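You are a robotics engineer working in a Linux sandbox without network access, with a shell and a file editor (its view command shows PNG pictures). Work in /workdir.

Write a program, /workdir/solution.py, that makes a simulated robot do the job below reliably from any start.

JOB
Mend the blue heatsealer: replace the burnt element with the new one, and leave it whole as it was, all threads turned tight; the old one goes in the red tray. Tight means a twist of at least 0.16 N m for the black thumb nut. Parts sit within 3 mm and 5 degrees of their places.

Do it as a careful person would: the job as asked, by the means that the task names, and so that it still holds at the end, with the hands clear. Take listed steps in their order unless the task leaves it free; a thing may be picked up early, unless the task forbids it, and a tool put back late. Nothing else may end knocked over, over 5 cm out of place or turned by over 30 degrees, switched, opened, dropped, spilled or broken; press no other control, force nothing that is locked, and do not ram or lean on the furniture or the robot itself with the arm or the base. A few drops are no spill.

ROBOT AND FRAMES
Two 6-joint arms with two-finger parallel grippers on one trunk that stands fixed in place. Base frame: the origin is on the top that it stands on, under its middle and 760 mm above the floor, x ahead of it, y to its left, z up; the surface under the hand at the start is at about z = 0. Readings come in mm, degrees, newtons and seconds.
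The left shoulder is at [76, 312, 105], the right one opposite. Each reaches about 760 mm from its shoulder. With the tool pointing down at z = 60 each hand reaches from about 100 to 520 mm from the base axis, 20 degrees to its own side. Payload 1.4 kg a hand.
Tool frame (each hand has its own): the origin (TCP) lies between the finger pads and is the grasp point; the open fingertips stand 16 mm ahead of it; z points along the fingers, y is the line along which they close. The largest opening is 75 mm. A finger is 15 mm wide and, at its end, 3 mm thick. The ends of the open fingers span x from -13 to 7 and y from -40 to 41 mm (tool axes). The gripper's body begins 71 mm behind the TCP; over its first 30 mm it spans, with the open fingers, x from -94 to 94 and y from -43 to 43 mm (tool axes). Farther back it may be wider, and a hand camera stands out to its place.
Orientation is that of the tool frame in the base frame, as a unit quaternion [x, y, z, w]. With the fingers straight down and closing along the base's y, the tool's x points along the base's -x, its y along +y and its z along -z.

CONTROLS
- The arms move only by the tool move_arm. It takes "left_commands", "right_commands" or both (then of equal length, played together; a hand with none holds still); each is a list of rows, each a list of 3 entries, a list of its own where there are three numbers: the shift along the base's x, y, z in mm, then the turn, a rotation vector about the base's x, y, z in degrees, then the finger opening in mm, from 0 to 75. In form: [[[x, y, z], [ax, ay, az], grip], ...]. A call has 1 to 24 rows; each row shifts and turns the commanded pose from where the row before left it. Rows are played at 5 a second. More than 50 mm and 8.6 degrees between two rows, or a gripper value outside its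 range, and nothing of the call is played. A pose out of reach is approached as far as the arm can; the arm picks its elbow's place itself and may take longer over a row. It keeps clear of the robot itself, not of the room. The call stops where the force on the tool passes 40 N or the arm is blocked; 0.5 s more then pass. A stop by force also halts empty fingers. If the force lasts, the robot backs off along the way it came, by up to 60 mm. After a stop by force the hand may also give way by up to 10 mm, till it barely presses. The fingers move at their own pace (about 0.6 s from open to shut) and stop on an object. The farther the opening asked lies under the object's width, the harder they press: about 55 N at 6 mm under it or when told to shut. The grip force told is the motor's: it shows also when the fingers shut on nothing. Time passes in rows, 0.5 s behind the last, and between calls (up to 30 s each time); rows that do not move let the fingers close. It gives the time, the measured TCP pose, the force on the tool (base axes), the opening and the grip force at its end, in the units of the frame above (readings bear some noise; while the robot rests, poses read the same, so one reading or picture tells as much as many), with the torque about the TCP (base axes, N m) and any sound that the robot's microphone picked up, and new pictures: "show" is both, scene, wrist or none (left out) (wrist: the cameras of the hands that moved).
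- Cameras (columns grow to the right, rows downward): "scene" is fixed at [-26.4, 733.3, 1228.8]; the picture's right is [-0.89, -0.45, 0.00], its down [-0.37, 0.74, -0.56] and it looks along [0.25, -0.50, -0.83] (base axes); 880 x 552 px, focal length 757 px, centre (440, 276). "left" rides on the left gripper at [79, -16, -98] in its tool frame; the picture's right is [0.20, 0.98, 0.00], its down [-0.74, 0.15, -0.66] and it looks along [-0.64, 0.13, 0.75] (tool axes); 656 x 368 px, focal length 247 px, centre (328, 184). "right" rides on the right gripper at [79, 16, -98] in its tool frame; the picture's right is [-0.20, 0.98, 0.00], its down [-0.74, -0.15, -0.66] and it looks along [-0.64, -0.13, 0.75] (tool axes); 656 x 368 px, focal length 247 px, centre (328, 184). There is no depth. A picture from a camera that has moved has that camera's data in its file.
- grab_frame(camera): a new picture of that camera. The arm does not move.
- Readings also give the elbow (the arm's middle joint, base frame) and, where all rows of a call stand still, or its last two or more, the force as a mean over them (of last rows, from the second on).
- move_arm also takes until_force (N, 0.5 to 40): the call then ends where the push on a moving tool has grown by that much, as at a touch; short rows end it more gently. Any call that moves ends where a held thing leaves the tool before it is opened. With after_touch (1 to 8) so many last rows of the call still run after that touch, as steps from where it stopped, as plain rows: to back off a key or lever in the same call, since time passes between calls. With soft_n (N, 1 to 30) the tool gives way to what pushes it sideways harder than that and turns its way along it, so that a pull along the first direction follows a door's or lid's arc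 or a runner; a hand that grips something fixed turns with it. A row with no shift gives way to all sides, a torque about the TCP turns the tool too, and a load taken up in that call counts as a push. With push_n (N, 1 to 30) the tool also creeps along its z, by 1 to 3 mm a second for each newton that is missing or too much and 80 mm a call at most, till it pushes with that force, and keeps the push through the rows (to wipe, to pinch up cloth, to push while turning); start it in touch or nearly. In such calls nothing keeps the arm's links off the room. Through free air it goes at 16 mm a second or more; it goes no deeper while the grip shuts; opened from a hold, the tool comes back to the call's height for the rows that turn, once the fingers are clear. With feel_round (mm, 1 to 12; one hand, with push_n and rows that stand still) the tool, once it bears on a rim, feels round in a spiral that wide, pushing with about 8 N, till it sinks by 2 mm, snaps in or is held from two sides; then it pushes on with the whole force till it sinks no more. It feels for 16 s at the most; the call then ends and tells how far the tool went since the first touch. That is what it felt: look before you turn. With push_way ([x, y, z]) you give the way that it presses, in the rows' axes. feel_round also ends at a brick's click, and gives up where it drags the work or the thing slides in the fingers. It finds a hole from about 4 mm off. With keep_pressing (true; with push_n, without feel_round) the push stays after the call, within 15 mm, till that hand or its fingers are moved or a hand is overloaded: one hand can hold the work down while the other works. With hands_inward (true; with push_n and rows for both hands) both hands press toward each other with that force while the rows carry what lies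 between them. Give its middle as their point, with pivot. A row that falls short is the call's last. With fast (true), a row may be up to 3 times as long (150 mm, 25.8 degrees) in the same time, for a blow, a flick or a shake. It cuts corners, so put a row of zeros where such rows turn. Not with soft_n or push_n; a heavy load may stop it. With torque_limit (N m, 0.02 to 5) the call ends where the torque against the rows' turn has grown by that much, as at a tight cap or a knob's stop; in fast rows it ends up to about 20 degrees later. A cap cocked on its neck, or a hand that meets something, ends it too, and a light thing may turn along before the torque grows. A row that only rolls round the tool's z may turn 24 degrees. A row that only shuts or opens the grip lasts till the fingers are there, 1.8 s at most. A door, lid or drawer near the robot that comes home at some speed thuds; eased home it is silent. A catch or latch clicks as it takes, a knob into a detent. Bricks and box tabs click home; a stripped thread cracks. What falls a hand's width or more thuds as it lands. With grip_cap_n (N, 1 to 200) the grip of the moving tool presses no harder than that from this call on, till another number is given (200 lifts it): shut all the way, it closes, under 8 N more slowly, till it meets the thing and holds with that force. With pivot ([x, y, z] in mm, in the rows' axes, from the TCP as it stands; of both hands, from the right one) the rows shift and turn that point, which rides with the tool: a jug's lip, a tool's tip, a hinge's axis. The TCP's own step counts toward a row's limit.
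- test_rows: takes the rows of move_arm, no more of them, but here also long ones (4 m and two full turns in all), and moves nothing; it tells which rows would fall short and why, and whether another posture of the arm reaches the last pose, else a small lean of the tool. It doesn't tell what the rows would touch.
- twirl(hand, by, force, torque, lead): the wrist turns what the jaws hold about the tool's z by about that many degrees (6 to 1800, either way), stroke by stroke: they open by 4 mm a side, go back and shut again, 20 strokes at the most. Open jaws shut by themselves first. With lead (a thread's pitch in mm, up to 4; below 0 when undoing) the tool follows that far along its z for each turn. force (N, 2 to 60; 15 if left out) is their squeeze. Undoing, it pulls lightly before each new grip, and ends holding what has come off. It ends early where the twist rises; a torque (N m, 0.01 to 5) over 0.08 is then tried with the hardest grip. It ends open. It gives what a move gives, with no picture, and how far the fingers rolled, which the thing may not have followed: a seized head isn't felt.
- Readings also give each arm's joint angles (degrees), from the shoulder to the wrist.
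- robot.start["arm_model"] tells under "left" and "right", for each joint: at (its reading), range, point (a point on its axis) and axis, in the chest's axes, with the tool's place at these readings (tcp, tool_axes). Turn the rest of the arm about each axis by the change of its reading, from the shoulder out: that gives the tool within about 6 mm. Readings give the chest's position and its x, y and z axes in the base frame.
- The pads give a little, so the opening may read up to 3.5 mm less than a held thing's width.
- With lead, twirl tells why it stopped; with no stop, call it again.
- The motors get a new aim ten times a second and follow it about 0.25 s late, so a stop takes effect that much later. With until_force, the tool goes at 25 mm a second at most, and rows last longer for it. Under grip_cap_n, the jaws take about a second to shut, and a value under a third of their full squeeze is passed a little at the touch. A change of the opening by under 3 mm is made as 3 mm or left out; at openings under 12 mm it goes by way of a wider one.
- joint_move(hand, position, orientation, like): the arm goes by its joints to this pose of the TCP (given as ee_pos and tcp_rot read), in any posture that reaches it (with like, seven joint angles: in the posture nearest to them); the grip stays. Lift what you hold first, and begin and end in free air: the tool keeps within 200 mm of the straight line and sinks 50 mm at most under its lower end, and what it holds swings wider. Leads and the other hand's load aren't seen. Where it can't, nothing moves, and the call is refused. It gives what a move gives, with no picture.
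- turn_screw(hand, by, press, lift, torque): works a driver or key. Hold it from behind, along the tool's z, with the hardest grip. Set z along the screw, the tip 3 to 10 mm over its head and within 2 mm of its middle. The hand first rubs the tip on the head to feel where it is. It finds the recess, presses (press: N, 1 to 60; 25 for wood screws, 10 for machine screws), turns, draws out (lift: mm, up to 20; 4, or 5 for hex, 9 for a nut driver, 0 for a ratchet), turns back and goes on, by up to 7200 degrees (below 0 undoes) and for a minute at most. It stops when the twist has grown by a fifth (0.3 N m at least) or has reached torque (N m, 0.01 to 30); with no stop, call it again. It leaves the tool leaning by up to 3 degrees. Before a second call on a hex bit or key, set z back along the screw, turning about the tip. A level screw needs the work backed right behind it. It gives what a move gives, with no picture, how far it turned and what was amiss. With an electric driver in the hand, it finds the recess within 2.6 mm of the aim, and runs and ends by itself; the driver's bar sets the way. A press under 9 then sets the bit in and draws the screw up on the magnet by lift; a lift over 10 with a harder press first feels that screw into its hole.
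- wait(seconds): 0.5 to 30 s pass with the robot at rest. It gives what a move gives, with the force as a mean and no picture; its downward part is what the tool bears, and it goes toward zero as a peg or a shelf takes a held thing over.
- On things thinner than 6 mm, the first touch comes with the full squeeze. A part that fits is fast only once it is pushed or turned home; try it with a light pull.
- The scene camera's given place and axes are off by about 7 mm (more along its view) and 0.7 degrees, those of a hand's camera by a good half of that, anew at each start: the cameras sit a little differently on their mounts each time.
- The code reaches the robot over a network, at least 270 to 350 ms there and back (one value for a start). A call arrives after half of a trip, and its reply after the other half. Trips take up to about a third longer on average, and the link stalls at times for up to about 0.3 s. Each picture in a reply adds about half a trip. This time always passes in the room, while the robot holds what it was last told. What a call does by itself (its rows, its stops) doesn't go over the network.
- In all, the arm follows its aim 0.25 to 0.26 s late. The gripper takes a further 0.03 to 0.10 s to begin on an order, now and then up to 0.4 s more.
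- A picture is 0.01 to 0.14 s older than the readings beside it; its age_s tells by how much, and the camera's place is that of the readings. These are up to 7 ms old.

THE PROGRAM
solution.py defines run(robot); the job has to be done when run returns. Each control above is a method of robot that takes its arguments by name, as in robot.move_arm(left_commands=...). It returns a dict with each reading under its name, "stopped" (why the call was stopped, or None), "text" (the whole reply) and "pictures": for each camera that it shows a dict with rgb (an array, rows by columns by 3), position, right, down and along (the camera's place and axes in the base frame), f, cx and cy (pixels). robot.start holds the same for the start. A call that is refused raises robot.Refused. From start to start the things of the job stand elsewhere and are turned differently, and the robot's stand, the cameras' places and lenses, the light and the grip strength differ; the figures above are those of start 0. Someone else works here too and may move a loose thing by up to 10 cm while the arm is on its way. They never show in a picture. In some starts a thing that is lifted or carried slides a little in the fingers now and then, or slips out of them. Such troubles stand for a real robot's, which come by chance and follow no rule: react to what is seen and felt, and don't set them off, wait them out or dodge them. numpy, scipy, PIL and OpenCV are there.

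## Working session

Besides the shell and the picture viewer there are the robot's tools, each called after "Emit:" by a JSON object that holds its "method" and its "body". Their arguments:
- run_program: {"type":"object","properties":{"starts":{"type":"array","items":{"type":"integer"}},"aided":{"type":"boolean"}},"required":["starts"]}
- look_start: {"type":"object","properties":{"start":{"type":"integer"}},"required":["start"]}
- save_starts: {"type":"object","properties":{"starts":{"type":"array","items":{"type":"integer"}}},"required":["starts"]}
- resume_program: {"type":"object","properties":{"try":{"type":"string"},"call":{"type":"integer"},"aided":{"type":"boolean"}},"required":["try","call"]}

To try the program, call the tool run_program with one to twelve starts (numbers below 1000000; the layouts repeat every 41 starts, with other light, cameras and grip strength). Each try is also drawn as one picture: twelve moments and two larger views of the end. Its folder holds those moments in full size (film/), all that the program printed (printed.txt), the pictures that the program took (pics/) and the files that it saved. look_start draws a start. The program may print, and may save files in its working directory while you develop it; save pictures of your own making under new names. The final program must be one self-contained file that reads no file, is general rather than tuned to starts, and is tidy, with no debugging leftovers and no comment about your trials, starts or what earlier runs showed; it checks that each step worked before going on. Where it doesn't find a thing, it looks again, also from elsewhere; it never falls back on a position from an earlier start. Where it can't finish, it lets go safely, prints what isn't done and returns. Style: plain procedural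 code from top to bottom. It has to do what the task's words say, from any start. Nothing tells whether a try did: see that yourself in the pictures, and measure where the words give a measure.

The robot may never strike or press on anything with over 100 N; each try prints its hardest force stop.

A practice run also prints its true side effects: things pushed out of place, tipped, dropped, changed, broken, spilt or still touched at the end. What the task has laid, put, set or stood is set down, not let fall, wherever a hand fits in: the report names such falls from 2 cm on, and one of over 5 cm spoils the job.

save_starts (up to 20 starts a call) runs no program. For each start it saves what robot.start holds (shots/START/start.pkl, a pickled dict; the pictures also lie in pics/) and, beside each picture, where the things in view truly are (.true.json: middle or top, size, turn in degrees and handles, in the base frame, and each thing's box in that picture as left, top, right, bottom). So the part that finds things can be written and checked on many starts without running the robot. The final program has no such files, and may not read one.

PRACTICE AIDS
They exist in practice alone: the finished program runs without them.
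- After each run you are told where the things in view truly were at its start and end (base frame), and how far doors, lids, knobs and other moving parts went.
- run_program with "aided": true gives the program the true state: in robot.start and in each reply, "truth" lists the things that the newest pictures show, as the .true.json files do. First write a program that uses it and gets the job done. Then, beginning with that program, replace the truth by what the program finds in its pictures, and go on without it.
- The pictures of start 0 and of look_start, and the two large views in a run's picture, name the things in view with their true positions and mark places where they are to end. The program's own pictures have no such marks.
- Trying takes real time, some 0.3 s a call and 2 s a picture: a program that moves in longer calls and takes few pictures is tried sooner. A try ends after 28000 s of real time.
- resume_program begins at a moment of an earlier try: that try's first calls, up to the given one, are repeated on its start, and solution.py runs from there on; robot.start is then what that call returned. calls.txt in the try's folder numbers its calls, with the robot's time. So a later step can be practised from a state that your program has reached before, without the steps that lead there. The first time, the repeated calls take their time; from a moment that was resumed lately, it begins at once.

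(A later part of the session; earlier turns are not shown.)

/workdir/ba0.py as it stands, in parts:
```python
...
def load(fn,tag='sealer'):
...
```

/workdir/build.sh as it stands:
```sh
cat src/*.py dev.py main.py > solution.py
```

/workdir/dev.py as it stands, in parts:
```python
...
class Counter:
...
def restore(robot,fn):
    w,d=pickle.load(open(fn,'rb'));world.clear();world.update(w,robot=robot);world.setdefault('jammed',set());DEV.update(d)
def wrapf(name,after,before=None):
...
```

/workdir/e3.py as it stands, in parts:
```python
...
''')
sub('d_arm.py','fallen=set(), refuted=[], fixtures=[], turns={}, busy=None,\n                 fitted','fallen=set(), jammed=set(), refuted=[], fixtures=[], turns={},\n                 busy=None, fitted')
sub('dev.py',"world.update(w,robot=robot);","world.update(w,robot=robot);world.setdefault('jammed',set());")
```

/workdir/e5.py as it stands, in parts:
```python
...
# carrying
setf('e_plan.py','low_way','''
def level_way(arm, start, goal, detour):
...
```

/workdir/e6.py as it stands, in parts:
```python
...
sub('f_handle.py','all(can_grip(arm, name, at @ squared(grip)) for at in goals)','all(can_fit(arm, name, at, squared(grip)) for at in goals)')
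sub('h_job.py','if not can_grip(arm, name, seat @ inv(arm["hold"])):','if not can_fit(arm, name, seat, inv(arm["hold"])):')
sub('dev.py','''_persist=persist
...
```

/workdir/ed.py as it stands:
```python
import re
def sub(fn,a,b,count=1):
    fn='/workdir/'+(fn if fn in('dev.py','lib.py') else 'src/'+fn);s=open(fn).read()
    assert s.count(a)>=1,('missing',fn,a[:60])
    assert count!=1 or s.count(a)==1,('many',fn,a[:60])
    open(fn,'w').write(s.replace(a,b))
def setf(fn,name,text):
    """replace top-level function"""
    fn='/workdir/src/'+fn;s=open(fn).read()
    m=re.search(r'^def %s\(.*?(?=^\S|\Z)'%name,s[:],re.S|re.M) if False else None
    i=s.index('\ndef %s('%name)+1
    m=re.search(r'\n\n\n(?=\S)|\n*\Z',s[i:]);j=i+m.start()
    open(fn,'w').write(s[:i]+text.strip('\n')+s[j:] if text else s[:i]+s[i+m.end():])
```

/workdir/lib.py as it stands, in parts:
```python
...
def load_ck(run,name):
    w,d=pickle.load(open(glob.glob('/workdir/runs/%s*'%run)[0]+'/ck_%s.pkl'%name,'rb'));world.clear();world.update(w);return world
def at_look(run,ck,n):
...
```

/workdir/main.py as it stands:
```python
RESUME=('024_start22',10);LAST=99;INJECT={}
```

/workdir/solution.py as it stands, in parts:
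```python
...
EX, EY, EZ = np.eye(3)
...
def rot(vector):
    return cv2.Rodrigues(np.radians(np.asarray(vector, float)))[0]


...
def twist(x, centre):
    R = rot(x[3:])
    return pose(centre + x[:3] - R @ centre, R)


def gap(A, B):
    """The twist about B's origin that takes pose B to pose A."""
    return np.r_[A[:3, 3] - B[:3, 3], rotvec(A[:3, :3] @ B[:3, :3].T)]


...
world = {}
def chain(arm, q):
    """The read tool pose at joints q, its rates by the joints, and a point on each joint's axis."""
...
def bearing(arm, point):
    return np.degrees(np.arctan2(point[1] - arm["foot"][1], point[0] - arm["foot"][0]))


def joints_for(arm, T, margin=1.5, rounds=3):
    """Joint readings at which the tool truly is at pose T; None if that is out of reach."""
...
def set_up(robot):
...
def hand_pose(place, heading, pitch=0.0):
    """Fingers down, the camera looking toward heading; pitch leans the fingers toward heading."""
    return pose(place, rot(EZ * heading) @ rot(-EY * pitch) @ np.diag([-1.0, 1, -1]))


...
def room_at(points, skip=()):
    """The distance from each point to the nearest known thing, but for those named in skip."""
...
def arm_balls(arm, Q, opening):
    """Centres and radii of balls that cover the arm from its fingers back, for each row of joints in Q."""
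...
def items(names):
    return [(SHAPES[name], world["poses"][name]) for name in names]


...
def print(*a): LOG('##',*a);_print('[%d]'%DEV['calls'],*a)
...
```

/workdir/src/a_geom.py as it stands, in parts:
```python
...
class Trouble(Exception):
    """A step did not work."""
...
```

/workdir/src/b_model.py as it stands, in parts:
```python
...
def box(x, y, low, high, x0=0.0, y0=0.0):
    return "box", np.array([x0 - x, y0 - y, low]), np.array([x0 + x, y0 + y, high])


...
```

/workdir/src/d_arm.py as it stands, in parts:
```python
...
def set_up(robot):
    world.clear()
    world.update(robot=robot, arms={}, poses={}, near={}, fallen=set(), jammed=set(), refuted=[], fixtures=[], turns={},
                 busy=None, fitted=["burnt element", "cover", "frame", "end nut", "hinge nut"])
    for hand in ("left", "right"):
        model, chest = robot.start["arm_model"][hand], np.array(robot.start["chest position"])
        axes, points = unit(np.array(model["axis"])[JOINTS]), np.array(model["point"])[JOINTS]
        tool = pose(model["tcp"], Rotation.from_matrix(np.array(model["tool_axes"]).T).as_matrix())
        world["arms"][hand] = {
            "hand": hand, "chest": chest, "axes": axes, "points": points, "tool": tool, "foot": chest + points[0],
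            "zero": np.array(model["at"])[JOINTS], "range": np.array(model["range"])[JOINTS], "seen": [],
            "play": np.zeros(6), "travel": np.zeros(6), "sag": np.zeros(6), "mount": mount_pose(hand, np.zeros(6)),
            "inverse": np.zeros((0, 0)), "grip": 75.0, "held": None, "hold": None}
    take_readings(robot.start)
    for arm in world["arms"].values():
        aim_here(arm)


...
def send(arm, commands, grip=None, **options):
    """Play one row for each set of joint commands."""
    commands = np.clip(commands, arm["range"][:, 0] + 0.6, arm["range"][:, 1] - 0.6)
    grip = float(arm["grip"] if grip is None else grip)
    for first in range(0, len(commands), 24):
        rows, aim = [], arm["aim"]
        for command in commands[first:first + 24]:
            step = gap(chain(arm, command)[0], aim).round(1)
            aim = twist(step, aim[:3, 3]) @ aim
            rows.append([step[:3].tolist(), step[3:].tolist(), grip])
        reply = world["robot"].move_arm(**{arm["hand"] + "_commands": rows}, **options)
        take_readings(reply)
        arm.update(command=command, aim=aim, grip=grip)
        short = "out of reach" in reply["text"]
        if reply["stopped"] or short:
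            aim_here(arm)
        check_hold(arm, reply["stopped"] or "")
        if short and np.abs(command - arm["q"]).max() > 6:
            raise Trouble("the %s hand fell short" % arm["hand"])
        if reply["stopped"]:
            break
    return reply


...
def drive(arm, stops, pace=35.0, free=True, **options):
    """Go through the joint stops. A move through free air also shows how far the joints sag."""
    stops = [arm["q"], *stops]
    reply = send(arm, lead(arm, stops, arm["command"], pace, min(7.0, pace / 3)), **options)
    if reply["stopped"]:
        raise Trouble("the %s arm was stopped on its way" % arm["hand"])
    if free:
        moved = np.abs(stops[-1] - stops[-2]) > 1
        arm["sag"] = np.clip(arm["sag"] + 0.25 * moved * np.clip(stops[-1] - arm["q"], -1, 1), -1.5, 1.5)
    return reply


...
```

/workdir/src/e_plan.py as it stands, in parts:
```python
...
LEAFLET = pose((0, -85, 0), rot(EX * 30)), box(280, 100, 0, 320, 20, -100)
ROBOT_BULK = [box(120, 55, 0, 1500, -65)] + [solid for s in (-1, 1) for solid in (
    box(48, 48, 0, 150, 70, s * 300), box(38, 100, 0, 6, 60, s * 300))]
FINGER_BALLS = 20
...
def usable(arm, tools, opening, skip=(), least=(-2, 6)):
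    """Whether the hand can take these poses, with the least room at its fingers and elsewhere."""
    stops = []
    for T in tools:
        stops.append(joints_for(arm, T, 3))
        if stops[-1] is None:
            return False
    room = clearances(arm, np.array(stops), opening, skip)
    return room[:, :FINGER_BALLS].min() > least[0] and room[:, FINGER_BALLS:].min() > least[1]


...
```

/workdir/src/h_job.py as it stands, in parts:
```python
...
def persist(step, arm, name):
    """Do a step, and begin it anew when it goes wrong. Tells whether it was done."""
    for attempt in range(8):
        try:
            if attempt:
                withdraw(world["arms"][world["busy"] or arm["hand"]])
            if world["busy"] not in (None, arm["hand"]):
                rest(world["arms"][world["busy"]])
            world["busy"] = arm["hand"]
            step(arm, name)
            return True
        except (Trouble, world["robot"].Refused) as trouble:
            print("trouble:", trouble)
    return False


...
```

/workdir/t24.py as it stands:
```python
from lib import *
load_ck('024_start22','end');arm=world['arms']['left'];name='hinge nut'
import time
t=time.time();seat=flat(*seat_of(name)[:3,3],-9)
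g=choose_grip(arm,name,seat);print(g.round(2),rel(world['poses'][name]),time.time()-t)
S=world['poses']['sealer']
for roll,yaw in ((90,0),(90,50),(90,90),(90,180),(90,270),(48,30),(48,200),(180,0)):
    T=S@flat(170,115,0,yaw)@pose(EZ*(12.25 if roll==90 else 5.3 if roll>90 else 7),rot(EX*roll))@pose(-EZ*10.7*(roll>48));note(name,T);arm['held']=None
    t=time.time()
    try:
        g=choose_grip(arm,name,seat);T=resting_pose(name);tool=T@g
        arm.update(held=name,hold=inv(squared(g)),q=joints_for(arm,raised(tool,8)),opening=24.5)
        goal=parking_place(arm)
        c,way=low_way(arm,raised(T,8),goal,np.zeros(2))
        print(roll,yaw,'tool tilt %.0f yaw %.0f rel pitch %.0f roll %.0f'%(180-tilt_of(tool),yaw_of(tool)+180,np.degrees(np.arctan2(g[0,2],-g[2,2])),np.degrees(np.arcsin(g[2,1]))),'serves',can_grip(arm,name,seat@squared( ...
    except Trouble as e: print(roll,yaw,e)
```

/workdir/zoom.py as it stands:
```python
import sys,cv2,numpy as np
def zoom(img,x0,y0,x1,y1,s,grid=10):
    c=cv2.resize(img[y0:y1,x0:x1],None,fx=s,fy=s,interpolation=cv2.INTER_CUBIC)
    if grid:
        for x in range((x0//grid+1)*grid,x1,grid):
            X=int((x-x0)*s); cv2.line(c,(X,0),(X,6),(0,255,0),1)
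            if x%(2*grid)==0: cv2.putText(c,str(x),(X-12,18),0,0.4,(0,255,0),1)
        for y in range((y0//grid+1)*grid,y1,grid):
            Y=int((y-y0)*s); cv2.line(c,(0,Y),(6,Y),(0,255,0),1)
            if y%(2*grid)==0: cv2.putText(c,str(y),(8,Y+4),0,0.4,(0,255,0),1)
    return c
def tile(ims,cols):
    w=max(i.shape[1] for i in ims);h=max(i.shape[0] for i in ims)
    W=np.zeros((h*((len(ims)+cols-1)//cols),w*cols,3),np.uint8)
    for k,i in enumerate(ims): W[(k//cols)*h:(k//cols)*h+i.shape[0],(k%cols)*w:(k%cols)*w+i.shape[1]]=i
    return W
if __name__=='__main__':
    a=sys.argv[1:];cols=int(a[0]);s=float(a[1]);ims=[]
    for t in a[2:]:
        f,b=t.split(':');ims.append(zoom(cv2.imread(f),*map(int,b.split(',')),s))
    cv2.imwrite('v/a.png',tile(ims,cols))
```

```bash
cd /workdir && head -30 runs/025_start22/log.txt | cut -c1-420; head -12 runs/025_start22/joints.txt
```

```text
[428|0] == checkpoint 10 call 428 look 80
[428|0] ===== screw the hinge nut on
[429|825]   span -69 51
[429|825]   grip hinge nut x -1 pitch 10 at (185.6 105.4 1.4|-0.5 0.2 -158.6)
[429|825]   plan 4
[431|832]   look 81 sealer sp 1.9 [-0.   0.4 -0.4 -0.  -0.3 -0. ] 0.88 n140
[431|832]     check hinge nut False 0.00 n0 (185.6 105.4 1.4|-0.5 0.2 -158.6) [([273.0, 325.0, 8.0], -82.0, 0), ([350.0, -26.0, 73.0], -125.0, 0)]
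[431|832]     check hinge nut False 0.17 n8 (189.3 67.2 8.2|-2.5 0.6 -158.6) [([273.0, 325.0, 8.0], -82.0, 0), ([350.0, -26.0, 73.0], -125.0, 0)]
[431|832]     SEARCH hinge nut (236.3 77.3 0.5|-0.2 -0.1 102.0) [([273.0, 325.0, 8.0], -82.0, 0), ([350.0, -26.0, 73.0], -125.0, 0)]
[431|832]   grip hinge nut x -5 pitch 32 at (236.3 77.3 0.5|0.2 0.1 -84.5)
[431|832]   plan 4
[432|840]    <left hand out of reach, approached as far as the arm can: row 19 (row 19: the arm would meet the robot's body; short by 13.0 mm and 3.0 degrees)>
[433|842]   look 82 sealer sp 3.1 [-0.4  0.4  0.5  0.2  0.2  0.1] 0.87 n175
[433|842]     check hinge nut True 0.83 n54 (238.2 78.0 1.0|0.3 0.0 -84.5) [([273.0, 325.0, 8.0], -82.0, 0), ([350.0, -26.0, 73.0], -125.0, 0)]
[434|843]    <left hand out of reach, approached as far as the arm can: row 1 (row 1: the arm would meet the robot's body; short by 21.0 mm and 2.0 degrees)>
[434|843] ## trouble: the left hand fell short
[434|843]   span -69 51
[434|843]   grip hinge nut x -5 pitch 32 at (238.2 78.0 1.0|0.3 0.0 -84.1)
[435|845]    <left hand out of reach, approached as far as the arm can: row 1 (row 1: the arm would meet the robot's body; short by 19.0 mm and 3.0 degrees)>
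[436|846]   look 83 sealer sp 1.7 [-0.  -0.2  0.2  0.   0.1 -0. ] 0.87 n174
[436|846]     check hinge nut True 0.91 n58 (238.1 78.1 1.2|0.3 0.2 -84.1) [([273.0, 325.0, 8.0], -82.0, 0), ([350.0, -26.0, 73.0], -125.0, 0)]
[437|847]    <left hand out of reach, approached as far as the arm can: row 1 (row 1: the arm would meet the robot's body; short by 21.0 mm and 2.0 degrees)>
[437|847] ## trouble: the left hand fell short
[437|847]   span -69 51
[437|847]   grip hinge nut x -5 pitch 32 at (238.1 78.1 1.2|0.3 0.2 -84.1)
[438|849]    <left hand out of reach, approached as far as the arm can: row 1 (row 1: the arm would meet the robot's body; short by 21.0 mm and 4.0 degrees)>
[439|850]   look 84 sealer sp 1.5 [-0.  -0.   0.2  0.   0.  -0. ] 0.86 n168
[439|850]     check hinge nut True 0.92 n59 (238.0 78.4 1.4|0.3 0.3 -84.1) [([273.0, 325.0, 8.0], -82.0, 0), ([350.0, -26.0, 73.0], -125.0, 0)]
[440|852]    <left hand out of reach, approached as far as the arm can: row 1 (row 1: the arm would meet the robot's body; short by 21.0 mm and 2.0 degrees)>
[440|852] ## trouble: the left hand fell short
429 0 12 0 41.753 29.957 67.14 75.56 95.531 33.688 -24.097 -2.675 100.308 73.619 90.324 0.758 -23.565 -1.921 99.709 73.817 90.991 0.674 -0.045 0.002 -0.143 0.04 -0.052 0.037 0.6 0.1 0.6
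430 1 21 0 -54.116 -0.364 98.85 75.661 90.569 -0.961 11.882 -11.944 130.77 61.098 82.589 -60.029 11.802 -12.413 130.266 61.659 82.017 -59.397 0.01 -0.058 -0.129 -0.074 0.089 0.055 -0.6 0.7 0.9
431 1 1 0 11.802 -12.413 130.266 61.659 82.017 -59.397 11.882 -11.944 130.77 61.098 82.589 -60.029 11.907 -12.369 130.28 61.551 82.12 -59.45 -0.035 -0.088 -0.111 -0.117 0.138 -0.022 0.0 -0.4 0.7
432 1 19 0 11.907 -12.369 130.28 61.551 82.12 -59.45 -4.749 -30.549 143.612 38.201 89.742 -0.42 -4.749 -30.549 143.612 38.201 89.742 -0.42 -0.035 -0.088 -0.111 -0.117 0.138 -0.022 0.2 0.3 0.9
433 1 1 0 -4.749 -30.549 143.612 38.201 89.742 -0.42 -4.749 -30.549 143.612 38.201 89.742 -0.42 -4.719 -30.47 143.772 38.073 89.761 -0.395 -0.161 0.162 0.139 -0.367 0.32 -0.272 -0.6 -0.8 0.4
435 1 1 0 -4.719 -30.466 143.793 38.048 89.761 -0.395 -4.716 -30.34 143.715 38.139 89.766 -0.399 -4.716 -30.34 143.715 38.139 89.766 -0.399 -0.161 0.162 0.139 -0.367 0.32 -0.272 -0.1 -0.4 0.3
436 1 1 0 -4.716 -30.34 143.715 38.139 89.766 -0.399 -4.716 -30.34 143.715 38.139 89.766 -0.399 -4.752 -30.366 143.727 38.153 89.749 -0.431 -0.161 0.412 0.389 -0.617 0.32 -0.522 0.2 -0.5 -0.1
438 1 1 0 -4.752 -30.361 143.748 38.127 89.749 -0.431 -4.755 -30.384 143.781 38.117 89.748 -0.433 -4.755 -30.384 143.781 38.117 89.748 -0.433 -0.161 0.412 0.389 -0.617 0.32 -0.522 0.3 -0.2 0.0
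439 1 1 0 -4.755 -30.384 143.781 38.117 89.748 -0.433 -4.755 -30.384 143.781 38.117 89.748 -0.433 -4.788 -30.377 143.801 38.09 89.732 -0.463 -0.161 0.662 0.639 -0.867 0.32 -0.772 -0.5 0.3 0.8
441 1 1 0 -4.83 -30.453 143.859 38.108 89.712 -0.499 -4.832 -30.447 143.88 38.083 89.739 -0.39 -4.832 -30.447 143.88 38.083 89.739 -0.39 -0.161 0.662 0.639 -0.867 0.32 -0.772 1.0 -0.3 0.4
442 1 1 0 -4.832 -30.447 143.88 38.083 89.739 -0.39 -4.832 -30.447 143.88 38.083 89.739 -0.39 -4.713 -30.357 143.829 38.15 89.911 -0.315 -0.161 0.912 0.889 -1.117 0.564 -1.022 -0.6 -0.5 0.0
444 1 1 0 -4.747 -30.355 143.827 38.149 89.896 -0.345 -4.75 -30.378 143.861 38.138 89.894 -0.347 -4.75 -30.378 143.861 38.138 89.894 -0.347 -0.161 0.912 0.889 -1.117 0.564 -1.022 0.5 -0.2 0.5
```

```bash
cd /workdir && cat > exp4.py <<'E'

import pickle
def run(robot):
    set_up(robot);rng=np.random.default_rng(1);out=[]
    for hand in('right','left'):
        arm=world['arms'][hand];s=1 if hand=='right' else -1;n=0
        while n<450:
            if n%3<2:
                b=s*rng.uniform(-30,85);p=arm['foot']*(1,1,0)+rot(EZ*b)@(rng.uniform(130,300),0,rng.uniform(15,110))
            else:
                p=np.array([rng.uniform(80,240),s*rng.uniform(-150,200),rng.uniform(15,110)]);b=bearing(arm,p)
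            T=hand_pose(p,b+rng.uniform(-100,100)*rng.random(),rng.uniform(-35,45))
            q=joints_for(arm,T,3)
            if q is None: continue
            c,r=arm_balls(arm,q[None],40);room=(room_at(c,['table'])-r)[0]
            if not -5<room.min()<75: continue
            via=joints_for(arm,hand_pose(arm['foot']*(1,1,0)+rot(EZ*(b*0.7))@(340,0,200),b*0.7,10))
            way=list(np.linspace(arm['q'],via,4)[1:])+list(np.linspace(via,q,7)[1:]);rows=[];aim=arm['aim']
            for k in way:
                step=gap(chain(arm,k)[0],aim).round(1);aim=twist(step,aim[:3,3])@aim;rows.append([step[:3].tolist(),step[3:].tolist(),40.0])
            rep=robot.test_rows(**{hand+'_commands':rows});n+=1
            out.append((hand,q,rep['text']))
    pickle.dump((out,{k:v for k,v in world.items() if k!='robot'}),open('keep.pkl','wb'))
    for o in out[:6]: print(o[2][:400])
E
cat src/*.py exp4.py > solution.py
```

```text
(no output)
```

Emit:
{"method": "run_program", "body": {"starts": [0], "aided": true}}

```text
start 0: the program crashed; ended at 0 s after 0 calls; force stops 0; side effects: none; picture: runs/026_start0/film.png
truly, at the start (base frame, mm): element middle [260.0, -130.0, 18.0], turned -90.0 degrees; brown element cover middle [400.0, 38.0, 65.0], turned -90.0 degrees; clamp frame middle [400.0, 38.0, 68.0], turned -90.0 degrees; black thumb nut middle [400.0, 152.0, 73.0], turned -90.0 degrees; black thumb nut middle [400.0, -76.0, 73.0], turned -90.0 degrees; burnt element middle [400.0, 38.0, 64.0], turned -90.0 degrees; scrap tray top [440.0, -270.0, 4.0], turned 0.0 degrees; red tray middle [440.0, -270.0, 11.0], turned 0.0 degrees; blue heatsealer middle [394.0, 154.0, 167.0], turned -90.0 degrees; filled white mailer middle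 [427.0, 841.0, 23.0], turned 90.0 degrees
truly, at the end (base frame, mm): element middle [260.0, -130.0, 18.0], turned -90.0 degrees; brown element cover middle [400.0, 38.0, 65.0], turned -90.0 degrees; clamp frame middle [400.0, 38.0, 68.0], turned -90.0 degrees; black thumb nut middle [400.0, 152.0, 73.0], turned -90.0 degrees; black thumb nut middle [400.0, -76.0, 73.0], turned -90.0 degrees; burnt element middle [400.0, 38.0, 64.0], turned -90.0 degrees; scrap tray top [440.0, -270.0, 4.0], turned 0.0 degrees; red tray middle [440.0, -270.0, 11.0], turned 0.0 degrees; blue heatsealer middle [394.0, 154.0, 167.0], turned -90.0 degrees; filled white mailer middle [427.0, 841.0, 23.0], turned 90.0 degrees
Traceback (most recent call last):
  File "solution.py", line 1790, in run
    way=list(np.linspace(arm['q'],via,4)[1:])+list(np.linspace(via,q,7)[1:]);rows=[];aim=arm['aim']
             ~~~~~~~~~~~^^^^^^^^^^^^^^^^
TypeError: unsupported operand type(s) for -: 'NoneType' and 'float'
```

```bash
cd /workdir && sed -i 's/@(340,0,200),b\*0.7,10))/@(320,0,150),b*0.7,20))\n            if via is None: continue/' exp4.py && cat src/*.py exp4.py > solution.py
```

```text
(no output)
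```

Emit:
{"method": "run_program", "body": {"starts": [0], "aided": true}}

```text
start 0: the program ran to its end; ended at 339 s after 900 calls; force stops 0; side effects: none; picture: runs/027_start0/film.png
truly, at the start (base frame, mm): element middle [260.0, -130.0, 18.0], turned -90.0 degrees; brown element cover middle [400.0, 38.0, 65.0], turned -90.0 degrees; clamp frame middle [400.0, 38.0, 68.0], turned -90.0 degrees; black thumb nut middle [400.0, 152.0, 73.0], turned -90.0 degrees; black thumb nut middle [400.0, -76.0, 73.0], turned -90.0 degrees; burnt element middle [400.0, 38.0, 64.0], turned -90.0 degrees; scrap tray top [440.0, -270.0, 4.0], turned 0.0 degrees; red tray middle [440.0, -270.0, 11.0], turned 0.0 degrees; blue heatsealer middle [394.0, 154.0, 167.0], turned -90.0 degrees; filled white mailer middle [427.0, 841.0, 23.0], turned 90.0 degrees
truly, at the end (base frame, mm): element middle [260.0, -130.0, 18.0], turned -90.0 degrees; brown element cover middle [400.0, 38.0, 65.0], turned -90.0 degrees; clamp frame middle [400.0, 38.0, 68.0], turned -90.0 degrees; black thumb nut middle [400.0, 152.0, 73.0], turned -90.0 degrees; black thumb nut middle [400.0, -76.0, 73.0], turned -90.0 degrees; burnt element middle [400.0, 38.0, 64.0], turned -90.0 degrees; scrap tray top [440.0, -270.0, 4.0], turned 0.0 degrees; red tray middle [440.0, -270.0, 11.0], turned 0.0 degrees; blue heatsealer middle [394.0, 154.0, 167.0], turned -90.0 degrees; filled white mailer middle [427.0, 841.0, 23.0], turned 90.0 degrees
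every row is in reach
every row is in reach
every row is in reach
every row is in reach
every row is in reach
every row is in reach
```

```bash
cd /workdir && cat > t25.py <<'E'
from lib import *
import re,collections
out,w=pickle.load(open('runs/027_start0/keep.pkl','rb'));world.update(w)
print(collections.Counter(re.sub(r'[-\d.]+','#',t)[:150] for h,q,t in out).most_common(8))
rows=[]
for h,q,t in out:
    arm=world['arms'][h];c,r=arm_balls(arm,q[None],40);room=(room_at(c,['table'])-r)[0];k=room.argmin()
    bad='every row' not in t
    m=re.findall(r'short by ([\d.]+) mm',t)
    rows.append((room[k],k,bad,float(m[-1]) if m else 0,h,c[0,k],t))
for lo in range(-5,75,5):
    R=[r for r in rows if lo<=r[0]<lo+5];print(lo,len(R),sum(r[2] for r in R),collections.Counter(r[1] for r in R if r[2]))
for r in sorted([r for r in rows if r[2] and r[0]>12],key=lambda r:-r[0])[:40]: print('%.0f'%r[0],r[1],r[3],r[4],r[5].round(),r[6][:110].replace('\n',' '))
E
python t25.py
```

```text
[('every row is in reach', 864), ("right hand would fall short: row # (row #: the arm would meet the robot's body; short by # mm and # degrees; no clear posture reaches the last pose fr", 17), ("left hand would fall short: row # (row #: the arm would meet the robot's body; short by # mm and # degrees; no clear posture reaches the last pose fro", 17), ('left hand would fall short: row # (row #: the arm would meet the other arm; short by # mm and # degrees; no clear posture reaches the last pose from h', 2)]
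-5 52 11 Counter({np.int64(34): 9, np.int64(19): 2})
0 45 11 Counter({np.int64(34): 10, np.int64(17): 1})
5 54 6 Counter({np.int64(34): 4, np.int64(46): 2})
10 61 2 Counter({np.int64(30): 1, np.int64(34): 1})
15 61 2 Counter({np.int64(32): 1, np.int64(34): 1})
20 66 2 Counter({np.int64(18): 1, np.int64(34): 1})
25 60 1 Counter({np.int64(34): 1})
30 60 0 Counter()
35 58 1 Counter({np.int64(34): 1})
40 55 0 Counter()
45 46 0 Counter()
50 65 0 Counter()
55 51 0 Counter()
60 56 0 Counter()
65 59 0 Counter()
70 51 0 Counter()
35 34 9.0 left [ 85. 185.  58.] left hand would fall short: row 9 (row 9: the arm would meet the robot's body; short by 9.0 mm and 1.0 degrees
27 34 6.0 right [ 101. -206.   60.] right hand would fall short: row 9 (row 9: the arm would meet the robot's body; short by 6.0 mm and 1.0 degree
22 18 14.0 right [ 94. -61.  97.] right hand would fall short: row 9 (row 9: the arm would meet the robot's body; short by 14.0 mm and 2.0 degre
22 34 4.0 left [ 78. 211.  66.] left hand would fall short: row 9 (row 9: the arm would meet the robot's body; short by 4.0 mm and 1.0 degrees
20 32 11.0 right [ 141. -233.  105.] right hand would fall short: row 9 (row 9: the arm would meet the robot's body; short by 11.0 mm and 4.0 degre
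16 34 24.0 left [ 14. 218.  43.] left hand would fall short: row 9 (row 9: the arm would meet the robot's body; short by 24.0 mm and 3.0 degree
13 34 5.0 left [111. 220.  61.] left hand would fall short: row 9 (row 9: the arm would meet the robot's body; short by 5.0 mm and 1.0 degrees
```

```bash
cd /workdir && cat > t26.py <<'E'
from lib import *
import lib
out,w=pickle.load(open('runs/027_start0/keep.pkl','rb'));world.update(w)
B=[(arm_balls(world['arms'][h],q[None],40),'body' in t) for h,q,t in out if 'other arm' not in t]
for pole,a,b,ph,pw in ((55,48,48,6,38),(55,60,60,6,38),(60,62,62,40,50),(65,62,62,45,45),(70,66,66,45,45),(70,70,70,45,45)):
    lib.ROBOT_BULK=[box(65+pole, pole, 0, 1500, -65)] + [solid for s in (-1, 1) for solid in (box(a, b, 0, 150, 70, s * 300), box(pw, 100, 0, ph, 60, s * 300))]
    R=np.array([((room_at(c,['table'])-r)[0].min(),bad) for (c,r),bad in B])
    print(pole,a,ph,pw,'missed',np.sort(R[(R[:,1]>0)&(R[:,0]>0),0]).round(),'lost',((R[:,1]==0)&(R[:,0]<6)).sum())
E
python t26.py
```

```text
55 48 6 38 missed [ 0.  1.  1.  1.  2.  2.  3.  4.  4.  5.  5.  8.  8.  9.  9. 12. 13. 16. 20. 22. 22. 27. 35.] lost 84
55 60 6 38 missed [ 1.  1.  3.  3.  3.  5.  9. 10. 15. 22. 35.] lost 138
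60 62 40 50 missed [0. 1. 1. 3. 5. 5. 7. 9.] lost 185
65 62 45 45 missed [0. 1. 2. 3. 5. 9.] lost 218
70 66 45 45 missed [1. 2. 3. 5. 9.] lost 280
70 70 45 45 missed [0. 1. 3. 5. 9.] lost 304
```

```bash
cd /workdir && cat > e7.py <<'E'
from ed import *
sub('e_plan.py','''ROBOT_BULK = [box(120, 55, 0, 1500, -65)] + [solid for s in (-1, 1) for solid in (
    box(48, 48, 0, 150, 70, s * 300), box(38, 100, 0, 6, 60, s * 300))]''','''ROBOT_BULK = [box(125, 60, 0, 1500, -65)] + [solid for s in (-1, 1) for solid in (
    box(62, 62, 0, 150, 70, s * 300), box(50, 100, 0, 40, 60, s * 300))]''')
sub('e_plan.py','''        if stops[-1] is None:
            return False''','''        if stops[-1] is None or any(np.abs(stops[-1] - q).max() < 4 for q in arm["barred"]):
            return False''')
sub('d_arm.py','''            raise Trouble("the %s hand fell short" % arm["hand"])''','''            arm["barred"].append(commands[-1])
            raise Trouble("the %s hand fell short" % arm["hand"])''')
sub('d_arm.py','''        raise Trouble("the %s arm was stopped on its way" % arm["hand"])''','''        arm["barred"].append(stops[-1])
        raise Trouble("the %s arm was stopped on its way" % arm["hand"])''')
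sub('d_arm.py','''"inverse": np.zeros((0, 0)), "grip"''','''"inverse": np.zeros((0, 0)), "barred": [], "grip"''')
sub('h_job.py','''            step(arm, name)
            return True''','''            step(arm, name)
            arm["barred"].clear()
            return True''')
sub('dev.py',"world.setdefault('jammed',set());","world.setdefault('jammed',set());[a.setdefault('barred',[]) for a in world['arms'].values()];")
E
python e7.py && python t24.py; sh build.sh
```

```text
Traceback (most recent call last):
  File "/workdir/t24.py", line 5, in <module>
    g=choose_grip(arm,name,seat);print(g.round(2),rel(world['poses'][name]),time.time()-t)
  File "/workdir/src/f_handle.py", line 96, in choose_grip
    if can_grip(arm, name, T @ turn @ grip) and all(can_fit(arm, name, at, squared(grip)) for at in goals):
       ~~~~~~~~^^^^^^^^^^^^^^^^^^^^^^^^^^^^
  File "/workdir/src/f_handle.py", line 84, in can_grip
    return usable(arm, [tool, raised(tool, HOVER)], GRIPS[name][0] + GAPE, skip)
  File "/workdir/src/e_plan.py", line 82, in usable
    if stops[-1] is None or any(np.abs(stops[-1] - q).max() < 4 for q in arm["barred"]):
                                                                         ~~~^^^^^^^^^^
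KeyError: 'barred'
```

Emit:
{"method": "resume_program", "body": {"try": "024_start22", "call": 428, "aided": true}}

```text
start 22: the program ran to its end; ended at 1056 s after 118 calls; force stops 0; side effects: none; picture: runs/028_start22/film.png
truly, at the start (base frame, mm): element middle [210.0, -80.0, 18.0], turned -90.0 degrees; brown element cover middle [350.0, 88.0, 65.0], turned -90.0 degrees; clamp frame middle [350.0, 88.0, 68.0], turned -90.0 degrees; black thumb nut middle [350.0, 202.0, 73.0], turned -90.0 degrees; black thumb nut middle [350.0, -26.0, 73.0], turned -90.0 degrees; burnt element middle [350.0, 88.0, 64.0], turned -90.0 degrees; scrap tray top [390.0, -220.0, 4.0], turned 0.0 degrees; red tray middle [390.0, -220.0, 11.0], turned 0.0 degrees; blue heatsealer middle [344.0, 204.0, 167.0], turned -90.0 degrees; bead basin middle [726.0, 456.0, 36.0], turned -84.0 degrees; bag of mixed beads middle [726.0, 456.0, 20.0], turned 90.0 degrees; leaflet middle [681.0, 31.0, 133.0], turned -89.0 degrees; bag of mixed beads middle [737.0, 474.0, 55.0], turned 140.0 degrees
truly, at the end (base frame, mm): element middle [351.0, 87.0, 64.0], turned -90.0 degrees; brown element cover middle [351.0, 88.0, 65.0], turned -90.0 degrees; clamp frame middle [350.0, 87.0, 68.0], turned -90.0 degrees; black thumb nut middle [350.0, 202.0, 73.0], turned -157.0 degrees; black thumb nut middle [350.0, -26.0, 73.0], turned -125.0 degrees; burnt element middle [388.0, -220.0, 8.0], turned 180.0 degrees; scrap tray top [390.0, -220.0, 4.0], turned 0.0 degrees; red tray middle [390.0, -220.0, 11.0], turned 0.0 degrees; blue heatsealer middle [344.0, 203.0, 167.0], turned -90.0 degrees; filled white mailer middle [377.0, 891.0, 23.0], turned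 90.0 degrees
[544] the hinge nut is tight at a reading of 0.37 N m
[546] ALL DONE
```

```bash
cd /workdir && sed -i "s/world.clear();world.update(w);return world/world.clear();world.update(w);[a.setdefault('barred',[]) for a in world['arms'].values()];return world/" lib.py; grep -v "swing\|creep" runs/028_start22/log.txt | cut -c1-200 | head -60; echo "RESUME=('024_start22',10);LAST=99;INJECT={10:lambda arm,name:topple(arm,name,2)}" > main.py && sh build.sh
```

```text
[428|0] == checkpoint 10 call 428 look 80
[428|0] ===== screw the hinge nut on
[429|825]   span -69 51
[429|825]   grip hinge nut x -1 pitch 10 at (185.6 105.4 1.4|-0.5 0.2 -158.6)
[429|825]   plan 4
[431|832]   look 81 sealer sp 1.9 [-0.2  0.6 -0.3 -0.2 -0.3 -0.1] 0.88 n135
[431|832]     check hinge nut False 0.00 n0 (185.6 105.4 1.4|-0.5 0.2 -158.6) [([273.0, 325.0, 8.0], -82.0, 0), ([350.0, -26.0, 73.0], -125.0, 0)]
[431|832]     check hinge nut False 0.12 n6 (187.7 67.0 8.5|-2.2 0.3 -158.6) [([273.0, 325.0, 8.0], -82.0, 0), ([350.0, -26.0, 73.0], -125.0, 0)]
[431|832]     SEARCH hinge nut (236.0 77.5 0.4|-0.1 -0.0 -160.1) [([273.0, 325.0, 8.0], -82.0, 0), ([350.0, -26.0, 73.0], -125.0, 0)]
[431|832]   grip hinge nut x -5 pitch 32 at (236.0 77.5 0.4|-0.0 0.1 -64.6)
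[431|832]   plan 4
[433|843]   look 82 sealer sp 3.2 [-0.6  0.2  0.1  0.3  0.2  0. ] 0.94 n60
[433|843]     check hinge nut True 0.84 n56 (237.9 78.2 1.3|0.2 -0.0 -64.6) [([273.0, 325.0, 8.0], -82.0, 0), ([350.0, -26.0, 73.0], -125.0, 0)]
[435|846]   look 83 sealer sp 2.2 [ 0.7  0.1  0.6  0.1  0.2 -0. ] 0.89 n55
[435|846]     check hinge nut True 0.91 n59 (237.3 79.0 1.5|0.3 0.3 -64.6) [([273.0, 325.0, 8.0], -82.0, 0), ([350.0, -26.0, 73.0], -125.0, 0)]
[439|852]   look 84 sealer sp 2.2 [ 0.2  0.1  0.4  0.1  0.1 -0. ] 0.91 n51
[439|852]     held hinge nut 0.95 n35 (237.1 78.1 12.6|-0.3 -0.5 -64.7) slid [-0.1  0.2  1.7 -0.   0.  -0. ] [([275.0, 326.0, 19.0], -82.0, 1), ([350.0, -26.0, 73.0], -125.0, 0)]
[439|852]   took hinge nut opening 24.1 {6 calls}
[441|861]   carried to (114.0 0.0 83.5|0.0 0.0 -98.6) at (113.1 1.2 91.4|0.2 0.2 -98.6) {2 calls}
[443|864]   look 85 sealer sp 2.3 [-1.2 -0.6  1.1  0.3  0.3  0.4] 0.91 n369
[443|864]     held hinge nut 0.95 n36 (114.3 -0.2 81.6|-0.2 -0.1 -98.9) slid [-0.1 -0.   0.  -0.1  0.  -0. ] [([351.0, 202.0, 89.0], -115.0, 0), ([350.0, -26.0, 73.0], -125.0, 0)]
[446|868]   look 86 sealer sp 1.7 [-0.2  0.1  0.6  0.2  0.1  0.4] 0.91 n348
[446|868]     held hinge nut 0.95 n35 (112.9 0.1 79.3|0.0 -0.1 -98.9) slid [-0.1  0.   0.1  0.1  0.   0. ] [([351.0, 201.0, 87.0], -115.0, 0), ([350.0, -26.0, 73.0], -125.0, 0)]
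[464|888]   look 87 sealer sp 1.9 [-0.1  0.1  0.2  0.   0.  -0. ] 0.87 n315
[464|888]     held hinge nut 0.95 n35 (113.4 0.6 71.6|-0.0 0.2 -98.9) slid [-0.1 -0.1  0.1 -0.  -0.   0. ] [([350.0, 202.0, 79.0], -115.0, 0), ([350.0, -26.0, 73.0], -125.0, 0)]
[464|888]   sink (7.0, 7.0) True {8 calls}
[468|893]   look 88 sealer sp 1.7 [-0.  -0.   0.   0.2  0.   0.2] 0.85 n301
[468|893]     held hinge nut 0.87 n33 (114.0 0.3 69.8|0.0 0.2 -98.7) slid [ 0.4  0.1 -0.3 -0.1  0.  -0. ] [([350.0, 202.0, 78.0], -115.0, 0), ([350.0, -26.0, 73.0], -125.0, 0)]
[468|893]   sink (4.8, 4.8) True {4 calls}
[471|897]   look 89 sealer sp 2.0 [ 0.   0.2  0.7 -0.  -0.   0. ] 0.88 n363
[471|897]     check hinge nut True 0.97 n62 (113.4 0.4 70.1|-0.1 0.3 -98.7) [([350.0, 202.0, 78.0], -115.0, 0), ([350.0, -26.0, 73.0], -125.0, 0)]
[471|897]   span -69 51
[473|901]   look 90 sealer sp 1.9 [-0.4  0.6  0.4 -0.   0.1  0.2] 0.92 n501
[473|901]     check hinge nut True 0.85 n54 (113.6 0.4 70.2|-0.1 0.6 -98.7) [([350.0, 202.0, 78.0], -115.0, 0), ([350.0, -26.0, 73.0], -125.0, 0)]
[475|905]   look 91 sealer sp 1.8 [-0.1 -0.  -0.3 -0.1 -0.1  0.2] 0.91 n220
[477|909]   look 92 sealer sp 1.8 [-0.4  0.   0.  -0.  -0.3 -0.1] 0.85 n162
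[479|912]   look 93 sealer sp 1.8 [-0.5 -0.1 -0.  -0.1 -0.2 -0.1] 0.86 n169
[534|1036]    <stopped in row 6 (left hand): the torque grew by the amount asked; the commanded pose is now the measured one>
[544|1048]   look 94 sealer sp 1.8 [ 0.1  0.4 -0.4  0.1 -0.   0.1] 0.83 n288
[544|1048]     check hinge nut True 0.94 n59 (113.3 1.1 66.6|-0.3 0.9 -89.5) [([350.0, 202.0, 73.0], -157.0, 0), ([350.0, -26.0, 73.0], -125.0, 0)]
[544|1048] ## the hinge nut is tight at a reading of 0.37 N m
[544|1048] == checkpoint 11 call 544 look 94
[544|1048] ===== take the hands away
[544|1048]   plan 4
[546|1056] ## ALL DONE
[546|1056] == checkpoint end call 546 look 94
```

Emit:
{"method": "resume_program", "body": {"try": "024_start22", "call": 428, "aided": true}}

```text
start 22: the program ran to its end; ended at 898 s after 28 calls; force stops 0; side effects: none; picture: runs/029_start22/film.png
truly, at the start (base frame, mm): element middle [210.0, -80.0, 18.0], turned -90.0 degrees; brown element cover middle [350.0, 88.0, 65.0], turned -90.0 degrees; clamp frame middle [350.0, 88.0, 68.0], turned -90.0 degrees; black thumb nut middle [350.0, 202.0, 73.0], turned -90.0 degrees; black thumb nut middle [350.0, -26.0, 73.0], turned -90.0 degrees; burnt element middle [350.0, 88.0, 64.0], turned -90.0 degrees; scrap tray top [390.0, -220.0, 4.0], turned 0.0 degrees; red tray middle [390.0, -220.0, 11.0], turned 0.0 degrees; blue heatsealer middle [344.0, 204.0, 167.0], turned -90.0 degrees; bead basin middle [726.0, 456.0, 36.0], turned -84.0 degrees; bag of mixed beads middle [726.0, 456.0, 20.0], turned 90.0 degrees; leaflet middle [681.0, 31.0, 133.0], turned -89.0 degrees; bag of mixed beads middle [737.0, 474.0, 55.0], turned 140.0 degrees
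truly, at the end (base frame, mm): element middle [351.0, 87.0, 64.0], turned -90.0 degrees; brown element cover middle [351.0, 88.0, 65.0], turned -90.0 degrees; clamp frame middle [350.0, 87.0, 68.0], turned -90.0 degrees; black thumb nut middle [228.0, 325.0, 13.0], turned -25.0 degrees; black thumb nut middle [350.0, -26.0, 73.0], turned -125.0 degrees; burnt element middle [388.0, -220.0, 8.0], turned 180.0 degrees; scrap tray top [390.0, -220.0, 4.0], turned 0.0 degrees; blue heatsealer middle [344.0, 203.0, 167.0], turned -90.0 degrees; red tray middle [390.0, -220.0, 11.0], turned 0.0 degrees; leaflet middle [681.0, 31.0, 133.0], turned -89.0 degrees
[456] Traceback (most recent call last):
  File "solution.py", line 1876, in run
    if not persist(step,world['arms'][hand],name): print('NOT DONE',index);break
           ~~~~~~~^^^^^^^^^^^^^^^^^^^^^^^^^^^^^^^
  File "solution.py", line 1865, in persist
    INJECT[i](arm,name)
    ~~~~~~~~~^^^^^^^^^^
  File "solution.py", line 1880, in <lambda>
    RESUME=('024_start22',10);LAST=99;INJECT={10:lambda arm,name:topple(arm,name,2)}
                                                                 ~~~~~~^^^^^^^^^^^^
  File "solution.py", line 1856, in topple
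    try: set_down(arm,parking_place)
         ~~~~~~~~^^^^^^^^^^^^^^^^^^^
  File "solution.py", line 1373, in set_down
    goal = choose_place(arm)
  File "solution.py", line 1355, in parking_place
    T = sealer @ flat(*PARKING[name] + shift[:2])
                       ~~~~~~~^^^^^^
KeyError: None
```

```bash
cd /workdir && grep -v "swing\|creep" runs/029_start22/log.txt | cut -c1-200 | head -60; ls runs/029_start22/looks | tr '\n' ' '
```

```text
[429|825] INJECT topple 0
[429|825]   grip hinge nut x -7 pitch 45 at (185.6 105.4 1.4|0.3 0.5 -58.6)
[429|825]   plan 4
[431|831]   look 81 sealer sp 3.2 [ 0.6 -1.8  0.4  0.3  0.1 -0. ] 0.79 n95
[431|831]     check hinge nut False 0.08 n3 (186.5 106.1 1.5|0.3 0.5 -58.6) [([273.0, 325.0, 8.0], -82.0, 0), ([350.0, -26.0, 73.0], -125.0, 0)]
[431|831]     check hinge nut False 0.49 n33 (208.4 104.7 12.6|-0.6 3.4 -58.6) [([273.0, 325.0, 8.0], -82.0, 0), ([350.0, -26.0, 73.0], -125.0, 0)]
[431|831]     SEARCH hinge nut (237.3 79.2 1.0|-0.1 0.0 -161.5) [([273.0, 325.0, 8.0], -82.0, 0), ([350.0, -26.0, 73.0], -125.0, 0)]
[431|831]   grip hinge nut x -7 pitch 45 at (237.3 79.2 1.0|0.0 0.1 -64.3)
[431|831]   plan 4
[433|838]   look 82 sealer sp 2.6 [-0.5  0.2  0.7  0.1  0.  -0.1] 0.82 n48
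[433|838]     check hinge nut True 0.97 n63 (237.3 79.9 1.8|0.2 0.1 -64.3) [([273.0, 325.0, 8.0], -82.0, 0), ([350.0, -26.0, 73.0], -125.0, 0)]
[435|841]   look 83 sealer sp 2.8 [ 0.6 -0.1  0.9  0.2  0.3 -0. ] 0.82 n47
[435|841]     check hinge nut True 0.92 n61 (237.0 80.8 1.9|0.6 0.3 -64.3) [([273.0, 325.0, 8.0], -82.0, 0), ([350.0, -26.0, 73.0], -125.0, 0)]
[442|850]   look 84 sealer sp 2.9 [ 0.4 -0.2  0.7 -0.   0.   0. ] 0.75 n35
[442|850]     held hinge nut 0.96 n23 (235.3 81.8 12.1|-0.3 -0.5 -64.5) slid [-1.2 -0.2  2.6 -0.1 -0.   0. ] [([274.0, 325.0, 18.0], -82.0, 1), ([350.0, -26.0, 73.0], -125.0, 0)]
[442|850]   took hinge nut opening 24.1 {9 calls}
[444|863]   carried to (230.0 125.0 12.1|0.0 80.0 -25.1) at (232.2 124.4 23.5|-0.9 79.1 -25.8) {2 calls}
[445|864]   look 85 sealer sp 3.0 [-1.5  2.1 -0.5  0.1  0.1  0.3] 1.00 n26
[445|864]     held hinge nut 0.83 n20 (232.1 124.4 23.9|-1.0 79.2 -25.8) slid [-0.4 -0.   0.1 -0.  -0.   0. ] [([230.0, 326.0, 21.0], -29.0, 79), ([350.0, -26.0, 73.0], -125.0, 0)]
[450|872]   look 86 sealer sp 2.9 [-1.5  1.7 -0.5  0.1  0.1  0.1] 1.00 n32
[450|872]     check hinge nut True 0.63 n28 (231.2 126.8 15.5|0.2 81.0 -24.3) [([228.0, 325.0, 13.0], -25.0, 90), ([350.0, -26.0, 73.0], -125.0, 0)]
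[450|872] INJECT topple 1
[450|872]   grip hinge nut x -8 pitch 126 at (231.2 126.8 15.5|-0.0 81.0 -24.5)
[450|872]   plan 4
[452|879]   look 87 sealer sp 2.5 [0. 0. 0. 0. 0. 0.] 0.00 n0
[452|879]     check hinge nut False 0.56 n44 (231.3 127.6 13.2|-0.1 81.1 -24.5) [([228.0, 325.0, 13.0], -25.0, 90), ([350.0, -26.0, 73.0], -125.0, 0)]
[452|879]     check hinge nut False 0.70 n56 (228.2 128.2 13.9|-0.5 86.1 -24.8) [([228.0, 325.0, 13.0], -25.0, 90), ([350.0, -26.0, 73.0], -125.0, 0)]
[452|879]     SEARCH hinge nut None [([228.0, 325.0, 13.0], -25.0, 90), ([350.0, -26.0, 73.0], -125.0, 0)]
[452|879]   plan 4
[454|889]   look 88 sealer sp 2.4 [-2.8  0.5  0.4  0.2 -0.5 -0.1] 0.96 n281
[454|889]     SEARCH hinge nut (62.5 43.1 67.8|33.9 -4.1 5.3) [([228.0, 325.0, 13.0], -25.0, 90), ([350.0, -26.0, 73.0], -125.0, 0)]
[454|889]   plan 4
[456|898]   look 89 sealer sp 2.0 [-0.2 -0.4  0.1 -0.2 -0.   0.1] 0.90 n554
[456|898]     SEARCH hinge nut (24.5 24.9 65.7|63.5 -5.4 -5.2) [([228.0, 325.0, 13.0], -25.0, 90), ([350.0, -26.0, 73.0], -125.0, 0)]
[456|898] inject: the left hand cannot get at the hinge nut
[456|898] inject: the left hand cannot get at the hinge nut
[456|898] inject: the left hand cannot get at the hinge nut
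[456|898] ## Traceback (most recent call last):
  File "solution.py", line 1876, in run
    if not persist(step,world['arms'][hand],name): print('NOT DONE',index);break
           ~~~~~~~^^^^^^^^^^^^^^^^^^^^^^^^^^^^^^^
  File "solution.py", line 1865, in persist
    INJECT[i](arm,name)
    ~~~~~~~~~^^^^^^^^^^
  File "solution.py", line 1880, in <lambda>
    RESUME=('024_start22',10);LAST=99;INJECT={10:lambda arm,name:topple(arm,name,2)}
                                                                 ~~~~~~^^^^^^^^^^^^
  File "solution.py", line 1856, in topple
    try: set_down(arm,parking_place)
         ~~~~~~~~^^^^^^^^^^^^^^^^^^^
  File "solution.py", line 1373, in set_down
    goal = choose_place(arm)
  File "solution.py", line 1355, in parking_place
    T = sealer @ flat(*PARKING[name] + shift[:2])
                       ~~~~~~~^^^^^^
KeyError: None

081.pkl 082.pkl 083.pkl 084.pkl 085.pkl 086.pkl 087.pkl 088.pkl 089.pkl 
```

```bash
cd /workdir && cat vd.py; python vd.py 029 2 1 86 87 88 89
```

```text
from lib import *
# usage: vd.py run cols scale n...  : looks with the model drawn in
run=sys.argv[1];cols=int(sys.argv[2]);s=float(sys.argv[3]);ims=[]
for n in sys.argv[4:]:
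    v=load_look(glob.glob('runs/%s*'%run)[0]+'/looks/%03d.pkl'%int(n));im=big(v,s).copy();d=v['d']
    its=[(SHAPES[k],T) for k,T in d['poses'].items()]
    try: dots(im,v,its,s=s)
    except Exception as e: print(e)
    cv2.putText(im,n,(5,20),0,.7,(0,255,0),2);ims.append(im)
cv2.imwrite('v/a.png',tile(ims,cols))
```

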